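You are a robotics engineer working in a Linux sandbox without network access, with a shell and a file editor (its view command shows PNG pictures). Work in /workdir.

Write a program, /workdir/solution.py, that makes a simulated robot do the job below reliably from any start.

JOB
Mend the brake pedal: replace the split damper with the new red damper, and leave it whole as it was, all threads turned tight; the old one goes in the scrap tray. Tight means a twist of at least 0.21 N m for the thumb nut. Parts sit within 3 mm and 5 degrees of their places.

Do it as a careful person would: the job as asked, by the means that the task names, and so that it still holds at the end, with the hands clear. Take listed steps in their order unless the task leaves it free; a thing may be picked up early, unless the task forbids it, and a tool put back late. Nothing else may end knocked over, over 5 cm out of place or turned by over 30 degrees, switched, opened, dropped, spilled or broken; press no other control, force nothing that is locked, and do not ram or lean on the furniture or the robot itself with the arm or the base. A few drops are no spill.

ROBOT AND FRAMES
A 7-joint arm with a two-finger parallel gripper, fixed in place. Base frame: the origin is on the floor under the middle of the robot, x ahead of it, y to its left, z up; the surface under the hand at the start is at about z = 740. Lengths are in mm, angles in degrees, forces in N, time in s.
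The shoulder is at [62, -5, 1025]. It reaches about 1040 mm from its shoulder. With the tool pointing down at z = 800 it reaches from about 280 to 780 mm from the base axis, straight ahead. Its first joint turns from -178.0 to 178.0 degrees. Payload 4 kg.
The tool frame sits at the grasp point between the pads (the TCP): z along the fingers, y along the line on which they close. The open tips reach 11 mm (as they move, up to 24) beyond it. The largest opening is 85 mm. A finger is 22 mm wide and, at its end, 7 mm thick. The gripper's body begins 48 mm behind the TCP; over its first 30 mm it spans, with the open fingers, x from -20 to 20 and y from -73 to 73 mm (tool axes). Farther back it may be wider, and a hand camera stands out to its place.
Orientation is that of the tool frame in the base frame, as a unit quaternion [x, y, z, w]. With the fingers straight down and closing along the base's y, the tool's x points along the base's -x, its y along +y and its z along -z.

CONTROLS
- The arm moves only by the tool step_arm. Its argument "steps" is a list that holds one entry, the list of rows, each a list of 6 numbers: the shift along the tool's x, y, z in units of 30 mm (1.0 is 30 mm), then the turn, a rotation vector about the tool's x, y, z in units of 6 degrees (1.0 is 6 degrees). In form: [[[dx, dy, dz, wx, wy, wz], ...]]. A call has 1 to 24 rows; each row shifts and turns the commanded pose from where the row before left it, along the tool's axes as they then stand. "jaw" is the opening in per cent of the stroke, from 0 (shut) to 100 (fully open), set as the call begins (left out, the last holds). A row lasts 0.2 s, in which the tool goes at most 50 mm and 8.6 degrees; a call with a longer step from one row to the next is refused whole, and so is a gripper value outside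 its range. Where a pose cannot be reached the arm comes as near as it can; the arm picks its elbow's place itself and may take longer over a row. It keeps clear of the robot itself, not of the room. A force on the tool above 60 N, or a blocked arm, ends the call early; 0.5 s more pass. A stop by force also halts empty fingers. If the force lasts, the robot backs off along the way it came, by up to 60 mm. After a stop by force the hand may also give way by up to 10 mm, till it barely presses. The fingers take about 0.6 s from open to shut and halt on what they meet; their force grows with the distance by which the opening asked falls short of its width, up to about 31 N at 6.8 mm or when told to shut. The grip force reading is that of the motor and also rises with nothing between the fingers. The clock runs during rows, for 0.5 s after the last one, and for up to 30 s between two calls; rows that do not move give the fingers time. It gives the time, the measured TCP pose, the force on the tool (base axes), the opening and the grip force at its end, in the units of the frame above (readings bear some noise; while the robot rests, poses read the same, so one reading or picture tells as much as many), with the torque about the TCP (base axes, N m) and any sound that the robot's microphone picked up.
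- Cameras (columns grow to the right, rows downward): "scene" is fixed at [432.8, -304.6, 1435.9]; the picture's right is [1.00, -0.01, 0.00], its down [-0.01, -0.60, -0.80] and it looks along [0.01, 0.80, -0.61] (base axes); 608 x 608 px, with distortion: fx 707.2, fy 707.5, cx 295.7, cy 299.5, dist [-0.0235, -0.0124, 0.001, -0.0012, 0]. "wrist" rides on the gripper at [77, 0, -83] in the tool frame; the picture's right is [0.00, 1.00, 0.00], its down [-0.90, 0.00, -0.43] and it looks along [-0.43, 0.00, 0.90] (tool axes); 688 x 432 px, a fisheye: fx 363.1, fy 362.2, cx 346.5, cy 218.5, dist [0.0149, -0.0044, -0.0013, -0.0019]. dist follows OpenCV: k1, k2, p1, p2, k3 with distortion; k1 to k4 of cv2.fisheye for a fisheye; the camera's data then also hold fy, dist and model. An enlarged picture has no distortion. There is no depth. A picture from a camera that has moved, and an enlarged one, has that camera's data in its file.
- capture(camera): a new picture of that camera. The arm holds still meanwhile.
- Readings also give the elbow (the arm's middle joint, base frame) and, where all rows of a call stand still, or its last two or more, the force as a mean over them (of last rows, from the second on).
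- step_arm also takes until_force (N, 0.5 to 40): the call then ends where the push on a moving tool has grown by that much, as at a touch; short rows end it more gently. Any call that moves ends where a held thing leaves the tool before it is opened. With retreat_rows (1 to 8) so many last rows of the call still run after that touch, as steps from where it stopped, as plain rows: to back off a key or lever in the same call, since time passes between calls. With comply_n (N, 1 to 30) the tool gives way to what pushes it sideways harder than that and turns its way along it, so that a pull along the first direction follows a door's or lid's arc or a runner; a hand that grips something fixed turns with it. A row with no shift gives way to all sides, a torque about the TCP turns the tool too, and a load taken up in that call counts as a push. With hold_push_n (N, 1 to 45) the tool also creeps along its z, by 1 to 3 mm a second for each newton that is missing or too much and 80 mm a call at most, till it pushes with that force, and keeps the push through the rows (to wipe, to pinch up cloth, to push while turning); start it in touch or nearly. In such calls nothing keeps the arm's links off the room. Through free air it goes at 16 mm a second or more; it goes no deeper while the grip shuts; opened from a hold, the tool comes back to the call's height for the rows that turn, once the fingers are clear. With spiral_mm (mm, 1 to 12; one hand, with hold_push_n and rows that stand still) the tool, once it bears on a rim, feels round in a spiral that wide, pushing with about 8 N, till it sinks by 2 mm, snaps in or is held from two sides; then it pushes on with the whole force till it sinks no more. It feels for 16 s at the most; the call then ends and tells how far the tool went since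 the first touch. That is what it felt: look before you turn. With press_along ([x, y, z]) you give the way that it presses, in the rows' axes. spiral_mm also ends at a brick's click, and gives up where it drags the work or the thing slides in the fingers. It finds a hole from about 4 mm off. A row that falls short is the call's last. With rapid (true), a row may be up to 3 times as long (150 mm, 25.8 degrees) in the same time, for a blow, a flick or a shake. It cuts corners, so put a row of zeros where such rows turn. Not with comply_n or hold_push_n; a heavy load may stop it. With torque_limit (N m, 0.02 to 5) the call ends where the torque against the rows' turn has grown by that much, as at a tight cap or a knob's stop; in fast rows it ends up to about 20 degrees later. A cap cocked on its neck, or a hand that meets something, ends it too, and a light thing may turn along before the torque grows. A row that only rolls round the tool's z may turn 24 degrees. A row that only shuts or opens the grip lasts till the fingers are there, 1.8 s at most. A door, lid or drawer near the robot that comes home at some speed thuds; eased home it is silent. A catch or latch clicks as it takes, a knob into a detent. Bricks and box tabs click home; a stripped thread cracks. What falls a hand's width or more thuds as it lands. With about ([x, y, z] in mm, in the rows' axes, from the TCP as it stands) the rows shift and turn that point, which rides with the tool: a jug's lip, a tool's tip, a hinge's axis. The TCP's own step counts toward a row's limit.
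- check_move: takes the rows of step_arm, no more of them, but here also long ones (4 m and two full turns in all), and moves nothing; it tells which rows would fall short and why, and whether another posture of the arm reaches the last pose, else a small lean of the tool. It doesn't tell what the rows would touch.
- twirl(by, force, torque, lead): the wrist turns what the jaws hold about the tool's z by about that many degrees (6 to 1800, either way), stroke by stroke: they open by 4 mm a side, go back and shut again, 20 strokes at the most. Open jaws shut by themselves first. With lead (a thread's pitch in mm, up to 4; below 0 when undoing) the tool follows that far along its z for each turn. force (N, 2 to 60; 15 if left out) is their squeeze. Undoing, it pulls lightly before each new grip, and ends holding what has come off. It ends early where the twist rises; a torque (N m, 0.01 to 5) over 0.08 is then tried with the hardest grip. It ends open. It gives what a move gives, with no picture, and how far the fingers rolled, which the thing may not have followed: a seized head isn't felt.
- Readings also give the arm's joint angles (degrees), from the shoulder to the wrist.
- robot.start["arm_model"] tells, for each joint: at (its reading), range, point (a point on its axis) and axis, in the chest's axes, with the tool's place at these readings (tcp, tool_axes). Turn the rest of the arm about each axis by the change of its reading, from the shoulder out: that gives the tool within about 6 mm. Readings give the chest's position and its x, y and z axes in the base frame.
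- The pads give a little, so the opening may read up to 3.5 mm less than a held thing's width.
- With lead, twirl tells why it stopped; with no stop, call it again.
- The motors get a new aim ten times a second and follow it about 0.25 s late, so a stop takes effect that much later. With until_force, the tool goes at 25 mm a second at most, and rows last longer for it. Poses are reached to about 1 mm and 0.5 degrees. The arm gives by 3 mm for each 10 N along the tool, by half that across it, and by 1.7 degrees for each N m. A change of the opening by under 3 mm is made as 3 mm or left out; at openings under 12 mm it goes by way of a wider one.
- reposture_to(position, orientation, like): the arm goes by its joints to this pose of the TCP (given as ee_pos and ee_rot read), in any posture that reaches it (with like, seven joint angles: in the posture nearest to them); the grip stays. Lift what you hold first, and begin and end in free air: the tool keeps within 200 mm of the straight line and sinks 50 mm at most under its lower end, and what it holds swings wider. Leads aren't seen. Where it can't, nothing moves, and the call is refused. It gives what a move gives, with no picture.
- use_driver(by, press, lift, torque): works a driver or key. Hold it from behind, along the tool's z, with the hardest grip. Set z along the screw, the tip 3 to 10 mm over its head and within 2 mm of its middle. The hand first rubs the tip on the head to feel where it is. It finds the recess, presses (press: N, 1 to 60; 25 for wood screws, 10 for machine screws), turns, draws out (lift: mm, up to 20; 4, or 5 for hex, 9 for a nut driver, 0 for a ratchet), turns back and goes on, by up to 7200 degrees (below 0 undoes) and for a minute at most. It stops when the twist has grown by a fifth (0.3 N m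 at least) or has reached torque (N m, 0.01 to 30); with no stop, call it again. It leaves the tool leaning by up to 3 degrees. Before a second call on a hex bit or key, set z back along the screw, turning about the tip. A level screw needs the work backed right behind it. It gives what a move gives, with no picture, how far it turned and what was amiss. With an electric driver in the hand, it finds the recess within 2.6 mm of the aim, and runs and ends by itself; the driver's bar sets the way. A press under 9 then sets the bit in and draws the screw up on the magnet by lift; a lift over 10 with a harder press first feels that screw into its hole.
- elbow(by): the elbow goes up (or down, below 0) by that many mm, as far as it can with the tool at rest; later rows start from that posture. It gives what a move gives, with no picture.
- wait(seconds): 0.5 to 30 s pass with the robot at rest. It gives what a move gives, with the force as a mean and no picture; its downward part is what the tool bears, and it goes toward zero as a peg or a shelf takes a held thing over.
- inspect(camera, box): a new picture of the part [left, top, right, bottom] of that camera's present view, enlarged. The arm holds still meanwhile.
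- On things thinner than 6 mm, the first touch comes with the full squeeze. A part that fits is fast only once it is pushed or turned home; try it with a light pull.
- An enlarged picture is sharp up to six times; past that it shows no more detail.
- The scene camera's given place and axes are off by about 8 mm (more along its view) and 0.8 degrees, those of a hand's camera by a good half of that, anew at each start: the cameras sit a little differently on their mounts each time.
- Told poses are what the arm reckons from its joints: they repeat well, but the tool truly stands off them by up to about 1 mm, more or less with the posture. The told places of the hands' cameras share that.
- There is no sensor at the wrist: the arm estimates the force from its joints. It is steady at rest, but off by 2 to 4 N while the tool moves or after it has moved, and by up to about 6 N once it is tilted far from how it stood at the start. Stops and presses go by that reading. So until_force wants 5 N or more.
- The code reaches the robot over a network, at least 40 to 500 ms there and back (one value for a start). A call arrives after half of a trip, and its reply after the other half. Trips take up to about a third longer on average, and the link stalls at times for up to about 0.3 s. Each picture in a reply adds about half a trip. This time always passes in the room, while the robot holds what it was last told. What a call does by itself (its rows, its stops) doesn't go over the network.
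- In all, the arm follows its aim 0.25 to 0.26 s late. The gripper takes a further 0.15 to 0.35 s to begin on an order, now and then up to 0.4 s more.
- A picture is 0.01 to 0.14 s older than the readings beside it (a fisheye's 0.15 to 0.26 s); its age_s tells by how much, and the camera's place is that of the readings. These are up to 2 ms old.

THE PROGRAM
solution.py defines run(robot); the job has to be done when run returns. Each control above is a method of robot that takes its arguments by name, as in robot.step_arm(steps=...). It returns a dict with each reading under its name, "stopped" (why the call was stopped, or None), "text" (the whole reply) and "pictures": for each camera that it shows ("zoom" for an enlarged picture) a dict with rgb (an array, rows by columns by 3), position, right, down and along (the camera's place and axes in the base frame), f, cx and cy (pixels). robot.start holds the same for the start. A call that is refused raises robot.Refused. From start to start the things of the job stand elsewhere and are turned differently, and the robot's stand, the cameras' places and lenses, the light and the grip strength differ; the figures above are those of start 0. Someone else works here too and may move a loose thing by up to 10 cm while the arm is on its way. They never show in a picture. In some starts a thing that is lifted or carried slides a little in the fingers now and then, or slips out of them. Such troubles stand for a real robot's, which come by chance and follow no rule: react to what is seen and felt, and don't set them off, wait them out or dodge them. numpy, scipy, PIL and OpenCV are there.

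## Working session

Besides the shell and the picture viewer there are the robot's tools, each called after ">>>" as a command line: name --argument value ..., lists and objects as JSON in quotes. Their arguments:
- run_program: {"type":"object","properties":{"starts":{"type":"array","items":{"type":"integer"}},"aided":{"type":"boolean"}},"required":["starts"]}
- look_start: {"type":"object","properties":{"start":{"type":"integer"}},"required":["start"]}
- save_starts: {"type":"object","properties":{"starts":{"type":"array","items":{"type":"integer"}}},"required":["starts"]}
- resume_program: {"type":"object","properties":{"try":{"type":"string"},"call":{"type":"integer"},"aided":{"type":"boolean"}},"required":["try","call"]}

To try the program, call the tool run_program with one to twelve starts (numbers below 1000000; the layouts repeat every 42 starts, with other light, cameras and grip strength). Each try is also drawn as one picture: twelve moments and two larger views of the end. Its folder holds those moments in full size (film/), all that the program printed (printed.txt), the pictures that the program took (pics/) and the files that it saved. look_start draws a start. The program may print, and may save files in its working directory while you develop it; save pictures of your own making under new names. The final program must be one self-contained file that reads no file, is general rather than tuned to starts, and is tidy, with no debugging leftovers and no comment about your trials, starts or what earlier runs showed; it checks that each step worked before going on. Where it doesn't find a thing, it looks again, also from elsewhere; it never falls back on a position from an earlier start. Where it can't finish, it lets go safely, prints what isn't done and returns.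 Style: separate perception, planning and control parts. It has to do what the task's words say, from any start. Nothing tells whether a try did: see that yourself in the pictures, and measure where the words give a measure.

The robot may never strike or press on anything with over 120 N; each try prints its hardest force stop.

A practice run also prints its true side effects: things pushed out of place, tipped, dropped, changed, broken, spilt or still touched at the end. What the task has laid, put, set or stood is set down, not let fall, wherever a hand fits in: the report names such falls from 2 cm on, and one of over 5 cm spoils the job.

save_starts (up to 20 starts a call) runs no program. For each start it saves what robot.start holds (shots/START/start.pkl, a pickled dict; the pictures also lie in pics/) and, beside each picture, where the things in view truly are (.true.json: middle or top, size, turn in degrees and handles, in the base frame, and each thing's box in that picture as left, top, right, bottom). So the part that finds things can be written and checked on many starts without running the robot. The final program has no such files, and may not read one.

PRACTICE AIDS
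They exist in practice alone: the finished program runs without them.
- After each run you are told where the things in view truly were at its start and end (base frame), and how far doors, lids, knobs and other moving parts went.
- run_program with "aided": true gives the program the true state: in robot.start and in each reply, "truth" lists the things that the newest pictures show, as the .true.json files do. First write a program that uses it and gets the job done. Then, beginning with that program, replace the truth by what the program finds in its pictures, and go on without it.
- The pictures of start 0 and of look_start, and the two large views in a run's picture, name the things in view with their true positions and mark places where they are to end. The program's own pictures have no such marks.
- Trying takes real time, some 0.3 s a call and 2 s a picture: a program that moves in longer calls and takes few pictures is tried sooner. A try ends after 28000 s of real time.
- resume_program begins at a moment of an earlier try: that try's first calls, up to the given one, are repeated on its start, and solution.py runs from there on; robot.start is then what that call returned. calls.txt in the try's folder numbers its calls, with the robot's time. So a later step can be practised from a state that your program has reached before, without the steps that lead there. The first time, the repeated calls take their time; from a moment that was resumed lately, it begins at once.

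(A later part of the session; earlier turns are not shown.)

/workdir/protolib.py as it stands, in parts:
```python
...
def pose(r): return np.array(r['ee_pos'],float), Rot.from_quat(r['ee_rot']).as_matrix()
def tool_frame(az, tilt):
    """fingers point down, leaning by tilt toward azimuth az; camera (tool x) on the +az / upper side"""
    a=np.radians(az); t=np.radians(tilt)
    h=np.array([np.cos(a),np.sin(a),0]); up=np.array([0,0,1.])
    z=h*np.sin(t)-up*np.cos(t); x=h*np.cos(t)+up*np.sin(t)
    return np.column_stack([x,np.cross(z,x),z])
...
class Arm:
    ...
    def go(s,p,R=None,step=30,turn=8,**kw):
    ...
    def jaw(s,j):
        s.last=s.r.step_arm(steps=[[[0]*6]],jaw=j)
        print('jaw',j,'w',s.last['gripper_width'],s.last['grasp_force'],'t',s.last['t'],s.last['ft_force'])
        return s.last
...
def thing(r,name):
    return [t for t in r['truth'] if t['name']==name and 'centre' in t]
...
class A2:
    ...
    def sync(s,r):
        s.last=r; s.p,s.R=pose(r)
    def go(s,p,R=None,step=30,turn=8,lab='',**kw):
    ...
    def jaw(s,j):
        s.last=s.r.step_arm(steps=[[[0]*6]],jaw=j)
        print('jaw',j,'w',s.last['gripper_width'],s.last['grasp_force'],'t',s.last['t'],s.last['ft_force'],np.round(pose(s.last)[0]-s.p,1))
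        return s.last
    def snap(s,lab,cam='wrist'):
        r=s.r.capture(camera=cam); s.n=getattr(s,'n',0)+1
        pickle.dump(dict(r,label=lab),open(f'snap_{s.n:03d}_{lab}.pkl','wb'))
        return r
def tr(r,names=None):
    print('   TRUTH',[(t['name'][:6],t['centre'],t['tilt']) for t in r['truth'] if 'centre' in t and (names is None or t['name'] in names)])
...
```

>>> resume_program --try "runs/008_start8" --call 123 --aided true

```text
start 8: the program ran to its end; ended at 427 s after 35 calls; force stops 0; side effects: bp red is still touched; picture: runs/009_start8/film.png
truly, at the start (base frame, mm): brake pedal middle [533.0, 126.0, 820.0], turned -95.0 degrees; red damper middle [443.0, -76.0, 750.0], turned -80.0 degrees; spacer middle [523.0, 18.0, 810.0], turned -95.0 degrees; yellow damper middle [523.0, 18.0, 825.0], turned -95.0 degrees; spacer middle [523.0, 18.0, 839.0], turned -95.0 degrees; coil spring middle [523.0, 18.0, 860.0], turned -95.0 degrees; brass collar middle [523.0, 18.0, 882.0], turned -95.0 degrees; thumb nut middle [523.0, 18.0, 895.0], turned -95.0 degrees; split damper middle [523.0, 18.0, 796.0], turned -95.0 degrees; scrap tray top [510.0, -240.0, 744.0], turned -90.0 degrees
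truly, at the end (base frame, mm): 
jaw 34 w 28.8 0.1 t 379.4 [-1.6, -1.4, 1.2] [0. 0. 0.]
jaw 45 w 38.7 0.1 t 380.5 [-1.6, -1.5, 1.1] [0. 0. 0.]
jaw 33 w 27.6 0.0 t 381.7 [-1.9, -1.6, 1.1] [0. 0. 0.]
jaw 45 w 38.7 0.1 t 382.6 [-1.7, -1.6, 1.2] [0. 0. 0.]
jaw 32 w 27.6 0.1 t 383.8 [-1.7, -1.5, 1.2] [0. 0. 0.]
jaw 45 w 38.7 0.1 t 384.9 [-1.6, -1.4, 1.1] [0. 0. 0.]
jaw 31 w 27.3 1.4 t 386.1 [-1.8, -1.5, 1.3] [0. 0. 0.]
jaw 45 w 38.1 0.0 t 387.1 [-1.5, -1.6, 1.2] [0. 0. 0.]
jaw 30 w 26.7 4.9 t 388.2 [-1.8, -1.5, 1.2] [0. 0. 0.]
jaw 45 w 38.4 0.2 t 389.4 [-1.6, -1.6, 1.0] [0. 0. 0.]
jaw 29 w 26.7 6.1 t 390.6 [-1.8, -1.4, 1.2] [0. 0. 0.]
jaw 45 w 38.4 0.1 t 391.7 [-1.7, -1.5, 1.1] [0. 0. 0.]
jaw 28 w 26.7 6.4 t 392.9 [-1.7, -1.8, 1.3] [0.  0.  0.1]
jaw 45 w 38.4 0.0 t 394.0 [-1.6, -1.6, 1.2] [ 0.  -0.1  0.1]
jaw 31 w 27.3 2.7 t 395.6 [-1.6, -1.6, 1.2] [-0.1 -0.1  0.1]
27.3 3.0
 [440.  -85.3 939.7] err [-0.8  1.3  0.7] 0.15 t 399.1 F [-2.1, -1.2, 0.7] w 27.3 2.8 q [-85  67 -92 106  33  63  62] 
 [520.    8.7 939.7] err [ 0.   0.5 -1. ] 0.22 t 400.8 F [-1.9, -1.0, -0.2] w 27.3 2.6 q [-67  64 -86 102  34  53  52] 
 [520.    8.7 932.7] err [ 0.3  0.1 -0.8] 0.21 t 401.5 F [-1.7, -1.1, 0.6] w 27.3 2.6 q [-67  64 -86 102  35  52  52] 
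thread [520.    8.7 809.7] err [-0.4 -1.1  1.3] 0.16 t 407.8 F [-3.0, -0.5, 8.2] w 26.7 1.8 q [-64  74 -74 107  45  40  54] 
jaw 60 w 50.7 0.0 t 409.5 [-1.6, -0.1, 0.4] [0.  0.  0.1]
 [520.    8.7 939.7] err [ 0.1  1.5 -3. ] 0.32 t 411.0 F [-2.9, -1.0, 0.6] w 50.7 0.1 q [-67  64 -86 102  34  53  52] 
   TRUTH []
down [520.    8.7 813.7] err [-0.7 -0.8 -0.9] 0.3 t 416.6 F [-1.9, -0.5, 0.9] w 50.7 0.0 q [-64  73 -74 107  45  40  54] 
jaw 31 w 26.7 0.1 t 417.8 [-1.8, -0.4, 0.7] [-0.7 -0.8 -0.8]
jaw 45 w 38.7 0.1 t 419.0 [-1.9, -0.4, 0.8] [-0.7 -0.8 -0.8]
jaw 30 w 26.7 2.8 t 420.1 [-2.0, -0.5, 0.8] [-0.7 -0.8 -0.8]
lift [520.    8.7 939.7] err [-0.4 -1.1 -0.9] 0.29 t 425.7 F [-2.2, -0.8, 0.7] w 26.7 2.4 q [-67  64 -86 102  34  53  52] 
jaw 0 w 26.7 32.3 t 427.0 [-2.4, -0.6, 0.6] [-0.3 -0.9 -1.1]
```

```bash
cd /workdir
cat protolib.py > solution.py; cat >> solution.py <<'E'
def run(robot):
    a=A2(robot); a.sync(robot.start)
    rod=np.array([523,18.])
    az=np.degrees(np.arctan2(a.R[1,0],a.R[0,0])); print(az)
    a.go(a.p+[0,0,20],step=10); tr(a.snap('nutheld'),['thumb nut'])
    V=tool_frame(0,0)
    a.go([*rod,945],tool_frame(80,0)); a.go([*rod,945],V)
    s=np.array([400,60.])
    a.go([*s,945],V); a.go([*s,790],V); tr(a.snap('nutheld'),['thumb nut'])
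    r=a.go([*s,755],V,until_force=6,step=5,lab='set')
    a.jaw(60); a.go([*s,800],V); tr(a.snap('nutparked'),['thumb nut'])
    a.go([*s,765],V,until_force=10,step=10)
    a.jaw(0); a.go([*s,945],V); a.go([*rod,945],V);  V=tool_frame(90,0); a.go([*rod,930],V); tr(a.snap('nutaim'),['thumb nut'])
    r=a.go([*rod,912],V,until_force=6,step=2,lab='nutset'); tr(a.snap('nuton'),['thumb nut'])
    r=robot.twirl(by=300,force=20,torque=0.3,lead=1.25); a.sync(r); print(r['text']); tr(r,['thumb nut','brake pedal'])
    for i in range(6):
        r=robot.twirl(by=1080,force=20,torque=0.3,lead=1.25); a.sync(r); print(r['t'],r['ee_pos'],r['ee_rot'],r['fingers rolled'],r['strokes'],r['stopped'],r['moment']); tr(r,['thumb nut','brake pedal'])
        if r['stopped']: break
    print(r['text'])
    a.go(a.p+[0,0,80]); tr(a.snap('end'),['thumb nut'])
E
```

```text
(no output)
```

>>> resume_program --try "runs/006_start8" --call 11 --aided true

```text
start 8: the program ran to its end; ended at 432 s after 25 calls; force stops 0; side effects: none; picture: runs/010_start8/film.png
truly, at the start (base frame, mm): brake pedal middle [533.0, 126.0, 820.0], turned -95.0 degrees; red damper middle [443.0, -76.0, 750.0], turned -80.0 degrees; spacer middle [523.0, 18.0, 810.0], turned -95.0 degrees; yellow damper middle [523.0, 18.0, 825.0], turned -95.0 degrees; spacer middle [523.0, 18.0, 839.0], turned -95.0 degrees; coil spring middle [523.0, 18.0, 860.0], turned -95.0 degrees; brass collar middle [523.0, 18.0, 882.0], turned -95.0 degrees; thumb nut middle [523.0, 18.0, 895.0], turned -95.0 degrees; split damper middle [523.0, 18.0, 796.0], turned -95.0 degrees; scrap tray top [510.0, -240.0, 744.0], turned -90.0 degrees
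truly, at the end (base frame, mm): brake pedal middle [533.0, 126.0, 820.0], turned -95.0 degrees; red damper middle [443.0, -76.0, 750.0], turned -80.0 degrees; spacer middle [523.0, 18.0, 810.0], turned -95.0 degrees; yellow damper middle [523.0, 18.0, 825.0], turned -95.0 degrees; spacer middle [523.0, 18.0, 839.0], turned -95.0 degrees; coil spring middle [523.0, 18.0, 860.0], turned -95.0 degrees; brass collar middle [523.0, 18.0, 882.0], turned -95.0 degrees; thumb nut middle [523.0, 18.0, 895.0], turned 133.0 degrees; split damper middle [523.0, 18.0, 796.0], turned -95.0 degrees; scrap tray top [510.0, -240.0, 744.0], turned -90.0 degrees; leaflet middle [799.0, -2.0, 873.0], turned -94.0 degrees; scrap tray middle [510.0, -240.0, 752.0], turned -90.0 degrees
aw 0 w 30.3 35.3 t 232.1 [0.4, -1.3, -0.1] [ 0.4 -0.6 -0.4]
 [400.  60. 945.] err [-0.1 -0.8 -1. ] 0.16 t 234.6 F [-0.4, -1.4, 0.9] w 30.3 34.9 q [ -4  13 -17 113   4  55 -14] 
 [523.  18. 945.] err [ 0.1 -0.3 -0.1] 0.16 t 236.9 F [0.3, -1.7, 0.8] w 30.3 34.8 q [ -7  27 -13  92   7  62  -8] 
 [523.  18. 930.] err [0.  0.  0.9] 0.36 t 239.9 F [-0.1, -0.6, 0.0] w 30.3 35.3 q [-21  32 -36  92  20  62  69] 
   TRUTH [('thumb ', [523.0, 17.0, 914.0], 0)]
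nutset [523.  18. 912.] err [-0.2  0.7  7.7] 0.23 t 242.3 F [0.8, -1.4, 0.3] w 30.3 35.2 q [-21  33 -36  93  21  61  69] stopped in row 9: the force on the tool changed by as much as was asked; the commanded pose now lies on the row's line, as far along as the tool got
   TRUTH [('thumb ', [523.0, 18.0, 902.0], 0)]
t: 254.6
ee_pos: [522.7, 19.3, 919.0]
ee_rot: [0.26, 0.966, 0.001, 0.0]
ft_force: [0.2, -1.2, 0.9]
mean force: [-0.27, -1.32, 0.68]
moment: [0.2, -0.08, 0.07]
gripper_width: 45.6
grasp_force: 0.0
joint angles: [41.8, 41.4, 67.1, 95.8, -40.3, 70.6, -175.6]
elbow: [277.1, 182.1, 1336.8]
chest position: [-0.0, -0.1, 1024.8]
chest axes: [[1.0, 0.0, 0.0], [0.0, 1.0, 0.0], [0.0, 0.0, 1.0]]
fingers rolled: 300.0
strokes: 2
   TRUTH [('brake ', [533.0, 126.0, 820.0], 0), ('thumb ', [523.0, 18.0, 901.0], 0)]
314.9 [523.0, 18.3, 916.8] [0.261, 0.965, 0.001, -0.003] 720.0 5 None [0.25, -0.06, -0.13]
   TRUTH [('brake ', [533.0, 126.0, 820.0], 0), ('thumb ', [523.0, 18.0, 899.0], 0)]
374.9 [523.6, 17.8, 915.0] [0.268, 0.963, 0.004, 0.0] 720.0 5 None [-0.05, 0.11, -0.04]
   TRUTH [('brake ', [533.0, 126.0, 820.0], 0), ('thumb ', [523.0, 18.0, 896.0], 0)]
430.5 [523.2, 18.1, 913.5] [0.753, -0.658, -0.003, -0.004] 446.0 5 the twist at the wrist rose to the torque asked for [0.14, 0.04, -0.12]
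   TRUTH [('brake ', [533.0, 126.0, 820.0], 0), ('thumb ', [523.0, 18.0, 895.0], 0)]
t: 430.5
ee_pos: [523.2, 18.1, 913.5]
ee_rot: [0.753, -0.658, -0.003, -0.004]
ft_force: [0.0, -0.5, -0.5]
mean force: [0.27, -0.74, -0.46]
moment: [0.14, 0.04, -0.12]
gripper_width: 45.6
grasp_force: 0.1
joint angles: [21.4, 30.1, 29.7, 95.5, -17.6, 59.0, -68.2]
elbow: [261.1, 72.0, 1386.9]
chest position: [-0.0, -0.1, 1024.8]
chest axes: [[1.0, 0.0, 0.0], [0.0, 1.0, 0.0], [0.0, 0.0, 1.0]]
fingers rolled: 446.0
strokes: 5
stopped: the twist at the wrist rose to the torque asked for
 [523.2  18.1 993.5] err [-0.6  0.   0.4] 0.0 t 431.8 F [0.2, -1.3, 0.0] w 45.6 0.1 q [ 22  25  31  87 -14  72 -71] 
   TRUTH [('thumb ', [523.0, 18.0, 895.0], 0)]
```

```bash
cd /workdir
tail -4 runs/010_start8/calls.txt; cat protolib.py > solution.py; cat >> solution.py <<'E'
def run(robot):
    a=A2(robot); a.sync(robot.start)
    def st(lab,r):
        R=pose(r)[1]; y=[(t['yaw']) for t in r['truth'] if t['name'] in('thumb nut','brake pedal')]
        print(lab,round(np.degrees(np.arctan2(R[1,0],R[0,0])),1),r['moment'],y,r['stopped'] or '',[l for l in r['text'].split('\n') if 'sound' in l or 'hear' in l])
    robot.capture(camera='wrist')
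    st('open',robot.wait(seconds=0.5))
    st('shut',robot.step_arm(steps=[[[0]*6]],jaw=0))
    for i in range(36):
        st(i,robot.step_arm(steps=[[[0,0,0,0,0,(1 if i<8 else 3)/6]]]))
    st('open',robot.step_arm(steps=[[[0]*6]],jaw=55))
E
```

```text
33 374.9 s twirl
34 430.5 s twirl
35 431.8 s step_arm
36 431.9 s capture
```

>>> resume_program --try "runs/010_start8" --call 34 --aided true

```text
start 8: the program ran to its end; ended at 278 s after 40 calls; force stops 0; side effects: none; picture: runs/011_start8/film.png
truly, at the start (base frame, mm): brake pedal middle [533.0, 126.0, 820.0], turned -95.0 degrees; red damper middle [443.0, -76.0, 750.0], turned -80.0 degrees; spacer middle [523.0, 18.0, 810.0], turned -95.0 degrees; yellow damper middle [523.0, 18.0, 825.0], turned -95.0 degrees; spacer middle [523.0, 18.0, 839.0], turned -95.0 degrees; coil spring middle [523.0, 18.0, 860.0], turned -95.0 degrees; brass collar middle [523.0, 18.0, 882.0], turned -95.0 degrees; thumb nut middle [523.0, 18.0, 895.0], turned -95.0 degrees; split damper middle [523.0, 18.0, 796.0], turned -95.0 degrees; scrap tray top [510.0, -240.0, 744.0], turned -90.0 degrees
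truly, at the end (base frame, mm): brake pedal middle [532.0, 123.0, 820.0], turned -94.0 degrees; red damper middle [443.0, -76.0, 750.0], turned -80.0 degrees; spacer middle [524.0, 15.0, 810.0], turned -95.0 degrees; yellow damper middle [524.0, 15.0, 825.0], turned -95.0 degrees; spacer middle [524.0, 15.0, 839.0], turned -95.0 degrees; coil spring middle [525.0, 15.0, 860.0], turned -98.0 degrees; brass collar middle [524.0, 15.0, 882.0], turned -99.0 degrees; thumb nut middle [407.0, 38.0, 747.0], turned 108.0 degrees; split damper middle [524.0, 15.0, 796.0], turned -95.0 degrees; scrap tray top [510.0, -240.0, 744.0], turned -90.0 degrees; scrap tray middle [510.0, -240.0, 752.0], turned -90.0 degrees; leaflet middle [799.0, -2.0, 873.0], turned -94.0 degrees
open 90.3 [0.21, 0.09, -0.14] [-95.0, 108.0]  []
shut 90.3 [0.23, 0.08, -0.14] [-95.0, 108.0]  []
0 89.4 [0.06, -0.14, -0.12] [-95.0, 108.0]  []
1 88.4 [0.05, -0.13, -0.09] [-95.0, 108.0]  []
2 87.6 [0.09, -0.16, -0.01] [-95.0, 108.0]  []
3 86.5 [-0.03, -0.04, -0.03] [-95.0, 108.0]  []
4 85.5 [0.15, -0.12, 0.01] [-95.0, 108.0]  []
5 84.2 [0.1, -0.09, 0.03] [-95.0, 108.0]  []
6 83.5 [0.07, -0.12, 0.0] [-95.0, 108.0]  []
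7 82.6 [0.1, -0.17, 0.01] [-95.0, 108.0]  []
8 79.3 [0.08, -0.21, -0.14] [-95.0, 108.0]  []
9 76.6 [-0.17, -0.26, 0.01] [-95.0, 108.0]  []
10 73.6 [-0.01, -0.15, 0.13] [-95.0, 108.0]  []
11 70.9 [-0.01, -0.07, 0.22] [-95.0, 108.0]  []
12 68.0 [-0.06, -0.1, 0.29] [-95.0, 108.0]  []
13 65.3 [0.06, -0.26, 0.22] [-95.0, 108.0]  []
14 62.3 [-0.26, -0.07, 0.32] [-95.0, 108.0]  []
15 59.3 [-0.34, -0.18, 0.16] [-95.0, 108.0]  []
16 56.4 [-0.13, -0.24, 0.27] [-95.0, 108.0]  []
17 52.6 [0.04, -0.04, 0.0] [-94.0, 108.0]  []
18 49.7 [0.01, -0.05, 0.08] [-94.0, 108.0]  []
19 46.9 [-0.15, 0.01, 0.0] [-94.0, 108.0]  []
20 43.7 [-0.14, -0.07, -0.09] [-94.0, 108.0]  []
21 40.2 [0.22, 0.03, 0.03] [-94.0, 108.0]  []
22 37.2 [0.26, 0.28, -0.09] [-94.0, 108.0]  []
23 33.8 [0.31, -0.16, -0.02] [-94.0, 108.0]  []
24 31.1 [0.37, -0.08, 0.03] [-94.0, 108.0]  []
25 28.2 [0.3, 0.06, -0.08] [-94.0, 108.0]  []
26 25.0 [0.16, 0.15, -0.13] [-94.0, 108.0]  []
27 22.0 [0.3, 0.01, -0.1] [-94.0, 108.0]  []
28 19.3 [0.21, -0.12, -0.09] [-94.0, 108.0]  []
29 16.2 [0.33, -0.01, -0.09] [-94.0, 108.0]  []
30 13.1 [0.32, 0.1, -0.02] [-94.0, 108.0]  []
31 10.1 [0.19, 0.01, -0.03] [-94.0, 108.0]  []
32 7.2 [0.26, -0.15, 0.01] [-94.0, 108.0]  []
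33 4.0 [0.06, 0.01, -0.17] [-94.0, 108.0]  []
34 1.3 [0.06, -0.08, -0.12] [-94.0, 108.0]  []
35 -2.1 [0.27, -0.14, -0.01] [-94.0, 108.0]  []
open -2.1 [0.23, -0.15, 0.0] [-94.0, 108.0]  []
```

```bash
cd /workdir
cat protolib.py > solution.py; cat >> solution.py <<'E'
def run(robot):
    a=A2(robot)
    rod=np.array(thing(robot.start,'thumb nut')[0]['centre'])[:2]
    rad=np.degrees(np.arctan2(rod[1],rod[0]))
    def st(lab,r):
        R=pose(r)[1]; y=[(t['yaw'],t['centre']) for t in r['truth'] if t['name'] in('thumb nut','brake pedal')]
        print(lab,r['t'],round(np.degrees(np.arctan2(R[1,0],R[0,0])),1),r['moment'][2],y,r.get('fingers rolled'),r.get('strokes'),r['stopped'] or '',[l for l in r['text'].split('\n') if 'sound' in l or 'hear' in l])
    a.go([*rod,1000],tool_frame(rad+90,0),jaw=55); a.go([*rod,940],tool_frame(rad,0)); a.go([*rod,913],step=10)
    robot.capture(camera='wrist')
    st('shut',robot.step_arm(steps=[[[0]*6]],jaw=0))
    for i in range(14): st(i,robot.step_arm(steps=[[[0,0,0,0,0,-(1.5 if i<8 else 6)/6]]]))
    st('undo',robot.step_arm(steps=[[[0,0,0,0,0,-2]]*5]))
    for tq in (0.15,0.21,0.3,0.3,0.4,0.5,0.7,1.0):
        st(tq,robot.twirl(by=180,force=20,torque=tq,lead=1.25))
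E
```

```text
(no output)
```

>>> run_program --starts '[7,11]' --aided true

```text
start 7: the program ran to its end; ended at 149 s after 28 calls; force stops 0; side effects: none; picture: runs/012_start7/film.png
truly, at the start (base frame, mm): brake pedal middle [186.0, 585.0, 820.0], turned -43.0 degrees; red damper middle [364.0, 317.0, 750.0], turned -45.0 degrees; spacer middle [266.0, 512.0, 810.0], turned -43.0 degrees; yellow damper middle [266.0, 512.0, 825.0], turned -43.0 degrees; spacer middle [266.0, 512.0, 839.0], turned -43.0 degrees; coil spring middle [266.0, 512.0, 860.0], turned -43.0 degrees; brass collar middle [266.0, 512.0, 882.0], turned -43.0 degrees; thumb nut middle [266.0, 512.0, 895.0], turned -43.0 degrees; split damper middle [266.0, 512.0, 796.0], turned -43.0 degrees; scrap tray top [509.0, 383.0, 744.0], turned 93.0 degrees
truly, at the end (base frame, mm): brake pedal middle [186.0, 585.0, 820.0], turned -43.0 degrees; red damper middle [364.0, 317.0, 750.0], turned -45.0 degrees; spacer middle [266.0, 512.0, 810.0], turned -42.0 degrees; yellow damper middle [266.0, 512.0, 825.0], turned -42.0 degrees; spacer middle [266.0, 512.0, 839.0], turned -42.0 degrees; coil spring middle [266.0, 512.0, 860.0], turned -42.0 degrees; brass collar middle [266.0, 512.0, 882.0], turned -42.0 degrees; thumb nut middle [266.0, 512.0, 895.0], turned -62.0 degrees; split damper middle [266.0, 512.0, 796.0], turned -43.0 degrees; scrap tray top [509.0, 383.0, 744.0], turned 93.0 degrees; scrap tray middle [509.0, 383.0, 752.0], turned 93.0 degrees; leaflet middle [609.0, 664.0, 873.0], turned -55.0 degrees
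 []
1 12.4 65.1 -0.2 [(-43.0, [186.0, 585.0, 820.0]), (-42.0, [266.0, 512.0, 895.0])] None None  []
2 13.5 66.8 -0.18 [(-43.0, [186.0, 585.0, 820.0]), (-40.0, [266.0, 512.0, 895.0])] None None  []
3 14.6 68.2 0.0 [(-43.0, [186.0, 585.0, 820.0]), (-39.0, [266.0, 512.0, 895.0])] None None  []
4 15.9 69.6 -0.11 [(-43.0, [186.0, 585.0, 820.0]), (-37.0, [266.0, 512.0, 895.0])] None None  []
5 17.0 71.4 -0.1 [(-43.0, [186.0, 585.0, 820.0]), (-36.0, [266.0, 512.0, 895.0])] None None  []
6 18.2 73.0 -0.01 [(-43.0, [186.0, 585.0, 820.0]), (-34.0, [266.0, 512.0, 895.0])] None None  []
7 19.4 74.5 -0.05 [(-43.0, [186.0, 585.0, 820.0]), (-32.0, [266.0, 512.0, 895.0])] None None  []
8 20.5 80.5 -0.04 [(-43.0, [186.0, 585.0, 820.0]), (-27.0, [266.0, 512.0, 895.0])] None None  []
9 21.8 86.4 -0.03 [(-43.0, [186.0, 585.0, 820.0]), (-21.0, [266.0, 512.0, 895.0])] None None  []
10 23.0 92.6 -0.02 [(-43.0, [186.0, 585.0, 820.0]), (-14.0, [266.0, 512.0, 895.0])] None None  []
11 24.2 98.6 -0.02 [(-43.0, [186.0, 585.0, 820.0]), (-8.0, [266.0, 512.0, 895.0])] None None  []
12 25.4 104.5 -0.01 [(-43.0, [186.0, 585.0, 820.0]), (-3.0, [266.0, 512.0, 895.0])] None None  []
13 26.7 110.4 0.04 [(-43.0, [186.0, 585.0, 820.0]), (3.0, [266.0, 512.0, 895.0])] None None  []
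undo 28.6 170.8 -0.05 [(-43.0, [186.0, 585.0, 820.0]), (64.0, [266.0, 512.0, 895.0])] None None  []
0.15 44.7 130.3 -0.05 [(-43.0, [186.0, 585.0, 820.0]), (-41.0, [266.0, 512.0, 895.0])] 95.0 3 the twist at the wrist rose to the torque asked for []
0.21 56.9 126.8 0.11 [(-43.0, [186.0, 585.0, 820.0]), (-52.0, [266.0, 512.0, 895.0])] 1.0 2 the twist at the wrist rose to the torque asked for []
0.3 69.4 125.0 0.09 [(-43.0, [186.0, 585.0, 820.0]), (-56.0, [266.0, 512.0, 895.0])] 1.0 2 the twist at the wrist rose to the torque asked for []
0.3 81.4 123.0 -0.05 [(-43.0, [186.0, 585.0, 820.0]), (-58.0, [266.0, 512.0, 895.0])] 1.0 2 the twist at the wrist rose to the torque asked for []
0.4 94.0 118.7 -0.01 [(-43.0, [186.0, 585.0, 820.0]), (-61.0, [266.0, 512.0, 895.0])] 1.0 2 the twist at the wrist rose to the torque asked for []
0.5 106.2 117.1 -0.09 [(-43.0, [186.0, 585.0, 820.0]), (-61.0, [266.0, 512.0, 895.0])] 1.0 2 the twist at the wrist rose to the torque asked for []
0.7 119.0 -62.7 -0.11 [(-43.0, [186.0, 585.0, 820.0]), (-62.0, [266.0, 512.0, 895.0])] 180.0 2  []
1.0 149.2 -1.9 -0.02 [(-43.0, [186.0, 585.0, 820.0]), (-62.0, [266.0, 512.0, 895.0])] 111.0 3 it turns too hard, or the strokes slip, at about 0.72 N m []

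start 11: the program ran to its end; ended at 138 s after 28 calls; force stops 0; side effects: none; picture: runs/012_start11/film.png
truly, at the start (base frame, mm): brake pedal middle [385.0, 467.0, 820.0], turned -50.0 degrees; red damper middle [525.0, 261.0, 750.0], turned -38.0 degrees; spacer middle [455.0, 384.0, 810.0], turned -50.0 degrees; yellow damper middle [455.0, 384.0, 825.0], turned -50.0 degrees; spacer middle [455.0, 384.0, 839.0], turned -50.0 degrees; coil spring middle [455.0, 384.0, 860.0], turned -50.0 degrees; brass collar middle [455.0, 384.0, 882.0], turned -50.0 degrees; thumb nut middle [455.0, 384.0, 895.0], turned -50.0 degrees; split damper middle [455.0, 384.0, 796.0], turned -50.0 degrees; scrap tray top [614.0, 316.0, 744.0], turned 74.0 degrees; scrap tray middle [614.0, 316.0, 752.0], turned 74.0 degrees
truly, at the end (base frame, mm): brake pedal middle [385.0, 467.0, 820.0], turned -50.0 degrees; red damper middle [525.0, 261.0, 750.0], turned -38.0 degrees; spacer middle [455.0, 384.0, 810.0], turned -50.0 degrees; yellow damper middle [455.0, 384.0, 825.0], turned -49.0 degrees; spacer middle [455.0, 384.0, 839.0], turned -49.0 degrees; coil spring middle [455.0, 384.0, 860.0], turned -49.0 degrees; brass collar middle [455.0, 384.0, 882.0], turned -49.0 degrees; thumb nut middle [455.0, 384.0, 895.0], turned -72.0 degrees; split damper middle [455.0, 384.0, 796.0], turned -50.0 degrees; scrap tray top [614.0, 316.0, 744.0], turned 74.0 degrees; scrap tray middle [614.0, 316.0, 752.0], turned 74.0 degrees; leaflet middle [655.0, 593.0, 873.0], turned -42.0 degrees
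5.0, 467.0, 820.0]), (-49.0, [455.0, 384.0, 895.0])] None None  []
1 10.3 43.1 -0.11 [(-50.0, [385.0, 467.0, 820.0]), (-47.0, [455.0, 384.0, 895.0])] None None  []
2 11.1 44.4 -0.06 [(-50.0, [385.0, 467.0, 820.0]), (-46.0, [455.0, 384.0, 895.0])] None None  []
3 11.8 46.1 -0.03 [(-50.0, [385.0, 467.0, 820.0]), (-44.0, [455.0, 384.0, 895.0])] None None  []
4 12.6 47.4 -0.08 [(-50.0, [385.0, 467.0, 820.0]), (-43.0, [455.0, 384.0, 895.0])] None None  []
5 13.3 49.0 -0.24 [(-50.0, [385.0, 467.0, 820.0]), (-41.0, [455.0, 384.0, 895.0])] None None  []
6 14.1 50.7 0.05 [(-50.0, [385.0, 467.0, 820.0]), (-40.0, [455.0, 384.0, 895.0])] None None  []
7 14.9 52.1 -0.13 [(-50.0, [385.0, 467.0, 820.0]), (-38.0, [455.0, 384.0, 895.0])] None None  []
8 15.6 58.2 0.07 [(-50.0, [385.0, 467.0, 820.0]), (-32.0, [455.0, 384.0, 895.0])] None None  []
9 16.4 64.0 -0.05 [(-50.0, [385.0, 467.0, 820.0]), (-26.0, [455.0, 384.0, 895.0])] None None  []
10 17.1 70.2 -0.02 [(-50.0, [385.0, 467.0, 820.0]), (-20.0, [455.0, 384.0, 895.0])] None None  []
11 17.9 76.0 -0.02 [(-50.0, [385.0, 467.0, 820.0]), (-14.0, [455.0, 384.0, 895.0])] None None  []
12 18.8 82.1 0.02 [(-50.0, [385.0, 467.0, 820.0]), (-8.0, [455.0, 384.0, 895.0])] None None  []
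13 19.5 88.4 -0.01 [(-50.0, [385.0, 467.0, 820.0]), (-2.0, [455.0, 384.0, 895.0])] None None  []
undo 21.1 148.4 0.04 [(-50.0, [385.0, 467.0, 820.0]), (58.0, [455.0, 384.0, 895.0])] None None  []
0.15 36.8 97.0 0.02 [(-50.0, [385.0, 467.0, 820.0]), (-48.0, [455.0, 384.0, 895.0])] 96.0 3 the twist at the wrist rose to the torque asked for []
0.21 48.7 96.3 -0.01 [(-50.0, [385.0, 467.0, 820.0]), (-48.0, [455.0, 384.0, 895.0])] 0.0 2 the twist at the wrist rose to the torque asked for []
0.3 60.7 87.4 -0.02 [(-50.0, [385.0, 467.0, 820.0]), (-57.0, [455.0, 384.0, 895.0])] 2.0 2 the twist at the wrist rose to the torque asked for []
0.3 72.5 84.8 -0.03 [(-50.0, [385.0, 467.0, 820.0]), (-60.0, [455.0, 384.0, 895.0])] 2.0 2 the twist at the wrist rose to the torque asked for []
0.4 84.3 79.8 0.1 [(-50.0, [385.0, 467.0, 820.0]), (-65.0, [455.0, 384.0, 895.0])] 1.0 2 the twist at the wrist rose to the torque asked for []
0.5 96.5 73.2 -0.03 [(-50.0, [385.0, 467.0, 820.0]), (-69.0, [455.0, 384.0, 895.0])] 2.0 2 the twist at the wrist rose to the torque asked for []
0.7 119.3 -67.0 -0.09 [(-50.0, [385.0, 467.0, 820.0]), (-72.0, [455.0, 384.0, 895.0])] 180.0 3  []
1.0 138.3 -126.4 0.03 [(-50.0, [385.0, 467.0, 820.0]), (-72.0, [455.0, 384.0, 895.0])] 180.0 2  []
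```

```bash
cd /workdir; ls
ls -la --time-style=full-iso runs/012_start7/printed.txt runs/012_start11/printed.txt runs/011_start8/printed.txt
```

```text
lib0.py
mont.py
mp.py
ms.py
ov.py
pics
proto.py
protolib.py
runs
shots
solution.py
start0
tab.py
view
-rw-r--r-- 1 agent agent 1834 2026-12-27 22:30:39.251940816 +0000 runs/011_start8/printed.txt
-rw-r--r-- 1 agent agent 2975 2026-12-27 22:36:13.928614620 +0000 runs/012_start11/printed.txt
-rw-r--r-- 1 agent agent 3029 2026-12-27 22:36:20.724390842 +0000 runs/012_start7/printed.txt
```

```bash
cd /workdir; df -h . | tail -1; mkdir -p src
cat > src/b_geometry.py <<'E'
# ======================================================================================
# Geometry
# ======================================================================================

UP = np.array([0.0, 0.0, 1.0])


def direction(azimuth):
    """The level unit vector at this azimuth (degrees)."""
    a = np.radians(azimuth)
    return np.array([np.cos(a), np.sin(a), 0.0])


def azimuth_of(vector):
    return float(np.degrees(np.arctan2(vector[1], vector[0])))


def nearest_turn(angle, reference, period=360.0):
    """The angle, shifted by whole periods to lie nearest to the reference."""
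    return reference + (angle - reference + period / 2) % period - period / 2


def at_height(point, z):
    return np.array([point[0], point[1], z], float)


def level_distance(a, b):
    return float(np.hypot(a[0] - b[0], a[1] - b[1]))


def unit(vectors):
    return vectors / (np.linalg.norm(vectors, axis=-1, keepdims=True) + 1e-12)


def tool_axes(heading, tilt, lean=0.0):
    """Tool axes (columns). The hand camera faces the heading; the fingers swing from
    straight down toward the heading by tilt, and to its right by lean."""
    ahead, t = direction(heading), np.radians(tilt)
    x = ahead * np.cos(t) + UP * np.sin(t)
    z = ahead * np.sin(t) - UP * np.cos(t)
    sideways = Rotation.from_rotvec(-np.radians(lean) * ahead).as_matrix()
    return sideways @ np.column_stack([x, np.cross(z, x), z])


@dataclass(frozen=True, eq=False)
class Pose:
    """A tool pose. The heading is not wrapped, so that it tells which way round to turn."""
    position: np.ndarray
    heading: float
    tilt: float = 0.0
    lean: float = 0.0

    @property
    def axes(self):
        return tool_axes(self.heading, self.tilt, self.lean)

    def shifted(self, shift):
        return replace(self, position=self.position + shift)

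    def raised(self, by):
        return self.shifted(by * UP)

    def at_height(self, z):
        return replace(self, position=at_height(self.position, z))

    def toward(self, other, share):
        def mix(a, b):
            return a + share * (b - a)
        return Pose(mix(self.position, other.position), mix(self.heading, other.heading),
                    mix(self.tilt, other.tilt), mix(self.lean, other.lean))


def pose_placing(tool_point, place, heading, tilt=0.0, lean=0.0):
    """The pose that puts a point given in the tool frame at a place in the room."""
    return Pose(np.asarray(place, float) - tool_axes(heading, tilt, lean) @ tool_point,
                heading, tilt, lean)


E
cat > src/a_head.py <<'E'
from dataclasses import dataclass, replace

import cv2
import numpy as np
from scipy.optimize import least_squares
from scipy.spatial.transform import Rotation

E
mkdir -p dev; cat > dev/rec.py <<'E'

import json as _json
class Recorder:
    def __init__(s, robot):
        s._r=robot; s.start=robot.start; s.Refused=robot.Refused; s._f=open('rec.jsonl','w'); s._n=0; s._log('start',{},robot.start); s.label=''
    def _log(s,name,kw,r):
        d={k:v for k,v in r.items() if k not in('pictures',)}
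        d['pictures']={c:{k:v for k,v in p.items() if k!='rgb'} for c,p in r['pictures'].items()}
        d['call']=name; d['n']=s._n; d['kw']={k:(v if k!='steps' else len(v[0])) for k,v in kw.items()}; d['label']=getattr(s,'label','')
        s._f.write(_json.dumps(d,default=lambda o:o.tolist())+'\n'); s._f.flush(); s._n+=1
    def __getattr__(s,name):
        f=getattr(s._r,name)
        def g(**kw):
            r=f(**kw); s._log(name,kw,r); return r
        return g
E
cat > dev/collect.py <<'E'

def pose_of(r): return np.array(r['ee_pos'],float), Rotation.from_quat(r['ee_rot']).as_matrix()
class Mover:
    def __init__(s,robot):
        s.r=robot; s.last=robot.start; s.p,s.R=pose_of(s.last)
        s.pose=Pose(s.p,nearest_turn(azimuth_of(s.R[:,0]),azimuth_of(s.p)+s.last['joint angles'][6]))
    def go(s,g,**kw):
        a=s.pose
        n=int(max(1,np.ceil(np.linalg.norm(g.position-a.position)/40),np.ceil((np.hypot(g.heading-a.heading,g.tilt-a.tilt))/8)))
        rows=[]
        for i in range(1,n+1):
            w=a.toward(g,i/n); R=w.axes
            rows.append([float(v) for v in np.r_[s.R.T@(w.position-s.p)/30,np.degrees(Rotation.from_matrix(s.R.T@R).as_rotvec())/6]]); s.p,s.R=w.position,R
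        rows+=[[0]*6]*2
        for k in range(0,len(rows),24): s.last=s.r.step_arm(steps=[rows[k:k+24]],**kw)
        s.pose=g; p,R=pose_of(s.last)
        e=np.linalg.norm(p-g.position)
        print(np.round(g.position),round(g.heading-azimuth_of(g.position)),g.tilt,'err %.1f %.1f'%(e,np.degrees(Rotation.from_matrix(R.T@s.R).magnitude())),np.round(s.last['joint angles']).astype(int),s.last['stopped'] or '')
        if e>3: s.p,s.R=p,R
    def snap(s,lab):
        s.r.label=lab; return s.r.capture(camera='wrist')
def run(robot):
    robot=Recorder(robot); m=Mover(robot)
    T={t['name']:t for t in robot.start['truth'] if 'centre' in t}
    nut=np.array(T['thumb nut']['centre'])+[0,0,7]; red=np.array(T['red damper']['centre'])
    tray=np.array([t for t in robot.start['truth'] if 'top' in t][0]['top'])
    rad=azimuth_of(nut); r=np.hypot(*nut[:2]); CAM=np.array([77.,0,-83])
    for da,rr in ((-30,480),(-5,min(max(r,430),540))):
        m.go(pose_placing(CAM,at_height(rr*direction(rad+da),1190),rad+da,25),jaw=100); m.snap('survey')
    work=rad+np.interp(r,[350,520],[100,65])
    for h,t,pt in [(rad-80,0,(0,0,55)),(rad,0,(0,0,55)),(rad,0,(50,60,110)),(rad+90,0,(0,0,55)),(rad+90,0,(30,-60,70)),(work,40,(-60,0,130)),(work,40,(-30,0,45))]:
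        m.go(pose_placing(np.array(pt,float),nut,h,t)); m.snap('calib')
    m.go(m.pose.at_height(1000))
    rr=np.hypot(*red[:2]); h=azimuth_of(red)+np.interp(rr,[350,520],[100,65])
    g=pose_placing(CAM,red+[0,0,300],h,40); m.go(g.at_height(1000)); m.go(g); m.snap('red')
    if level_distance(red,nut)>200: m.go(g.raised(-110)); m.snap('rednear')
    m.go(m.pose.at_height(1000))
    rr=np.hypot(*tray[:2]); h=azimuth_of(tray)+np.interp(rr,[350,520],[100,65])
    g=pose_placing(CAM,tray+[0,0,300],h,40); m.go(g.at_height(1000)); m.go(g); m.snap('tray')
E
cat > dev/load.py <<'E'
import json,glob,cv2,numpy as np
def load(d,images=True):
    recs=[json.loads(l) for l in open(d+'/rec.jsonl')]
    files={c:sorted(glob.glob(f'{d}/pics/*_{c}.png')) for c in('scene','wrist','zoom')}
    idx={c:0 for c in files}
    for r in recs:
        for c,p in r['pictures'].items():
            p['file']=files[c][idx[c]]; idx[c]+=1
            for k in('position','right','down','along','dist'):
                if k in p: p[k]=np.array(p[k])
            if images: p['rgb']=cv2.imread(p['file'])[:,:,::-1].copy()
    return recs
def rgb(p):
    if 'rgb' not in p: p['rgb']=cv2.imread(p['file'])[:,:,::-1].copy()
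    return p
def truth(r,name):
    return [t for t in r.get('truth',[]) if t['name']==name and 'centre' in t]
def sheet(ims,n,out):
    h=max(i.shape[0] for i in ims);w=max(i.shape[1] for i in ims)
    ims=[cv2.copyMakeBorder(np.ascontiguousarray(i),0,h-i.shape[0],0,w-i.shape[1],0) for i in ims]
    while len(ims)%n: ims.append(ims[0]*0)
    cv2.imwrite(out,np.vstack([np.hstack(ims[k:k+n]) for k in range(0,len(ims),n)])[:,:,::-1])
E
cat src/a_head.py src/b_geometry.py dev/rec.py dev/collect.py > solution.py
```

```text
/dev/vda        252G  1.7G   80G   3% /
```

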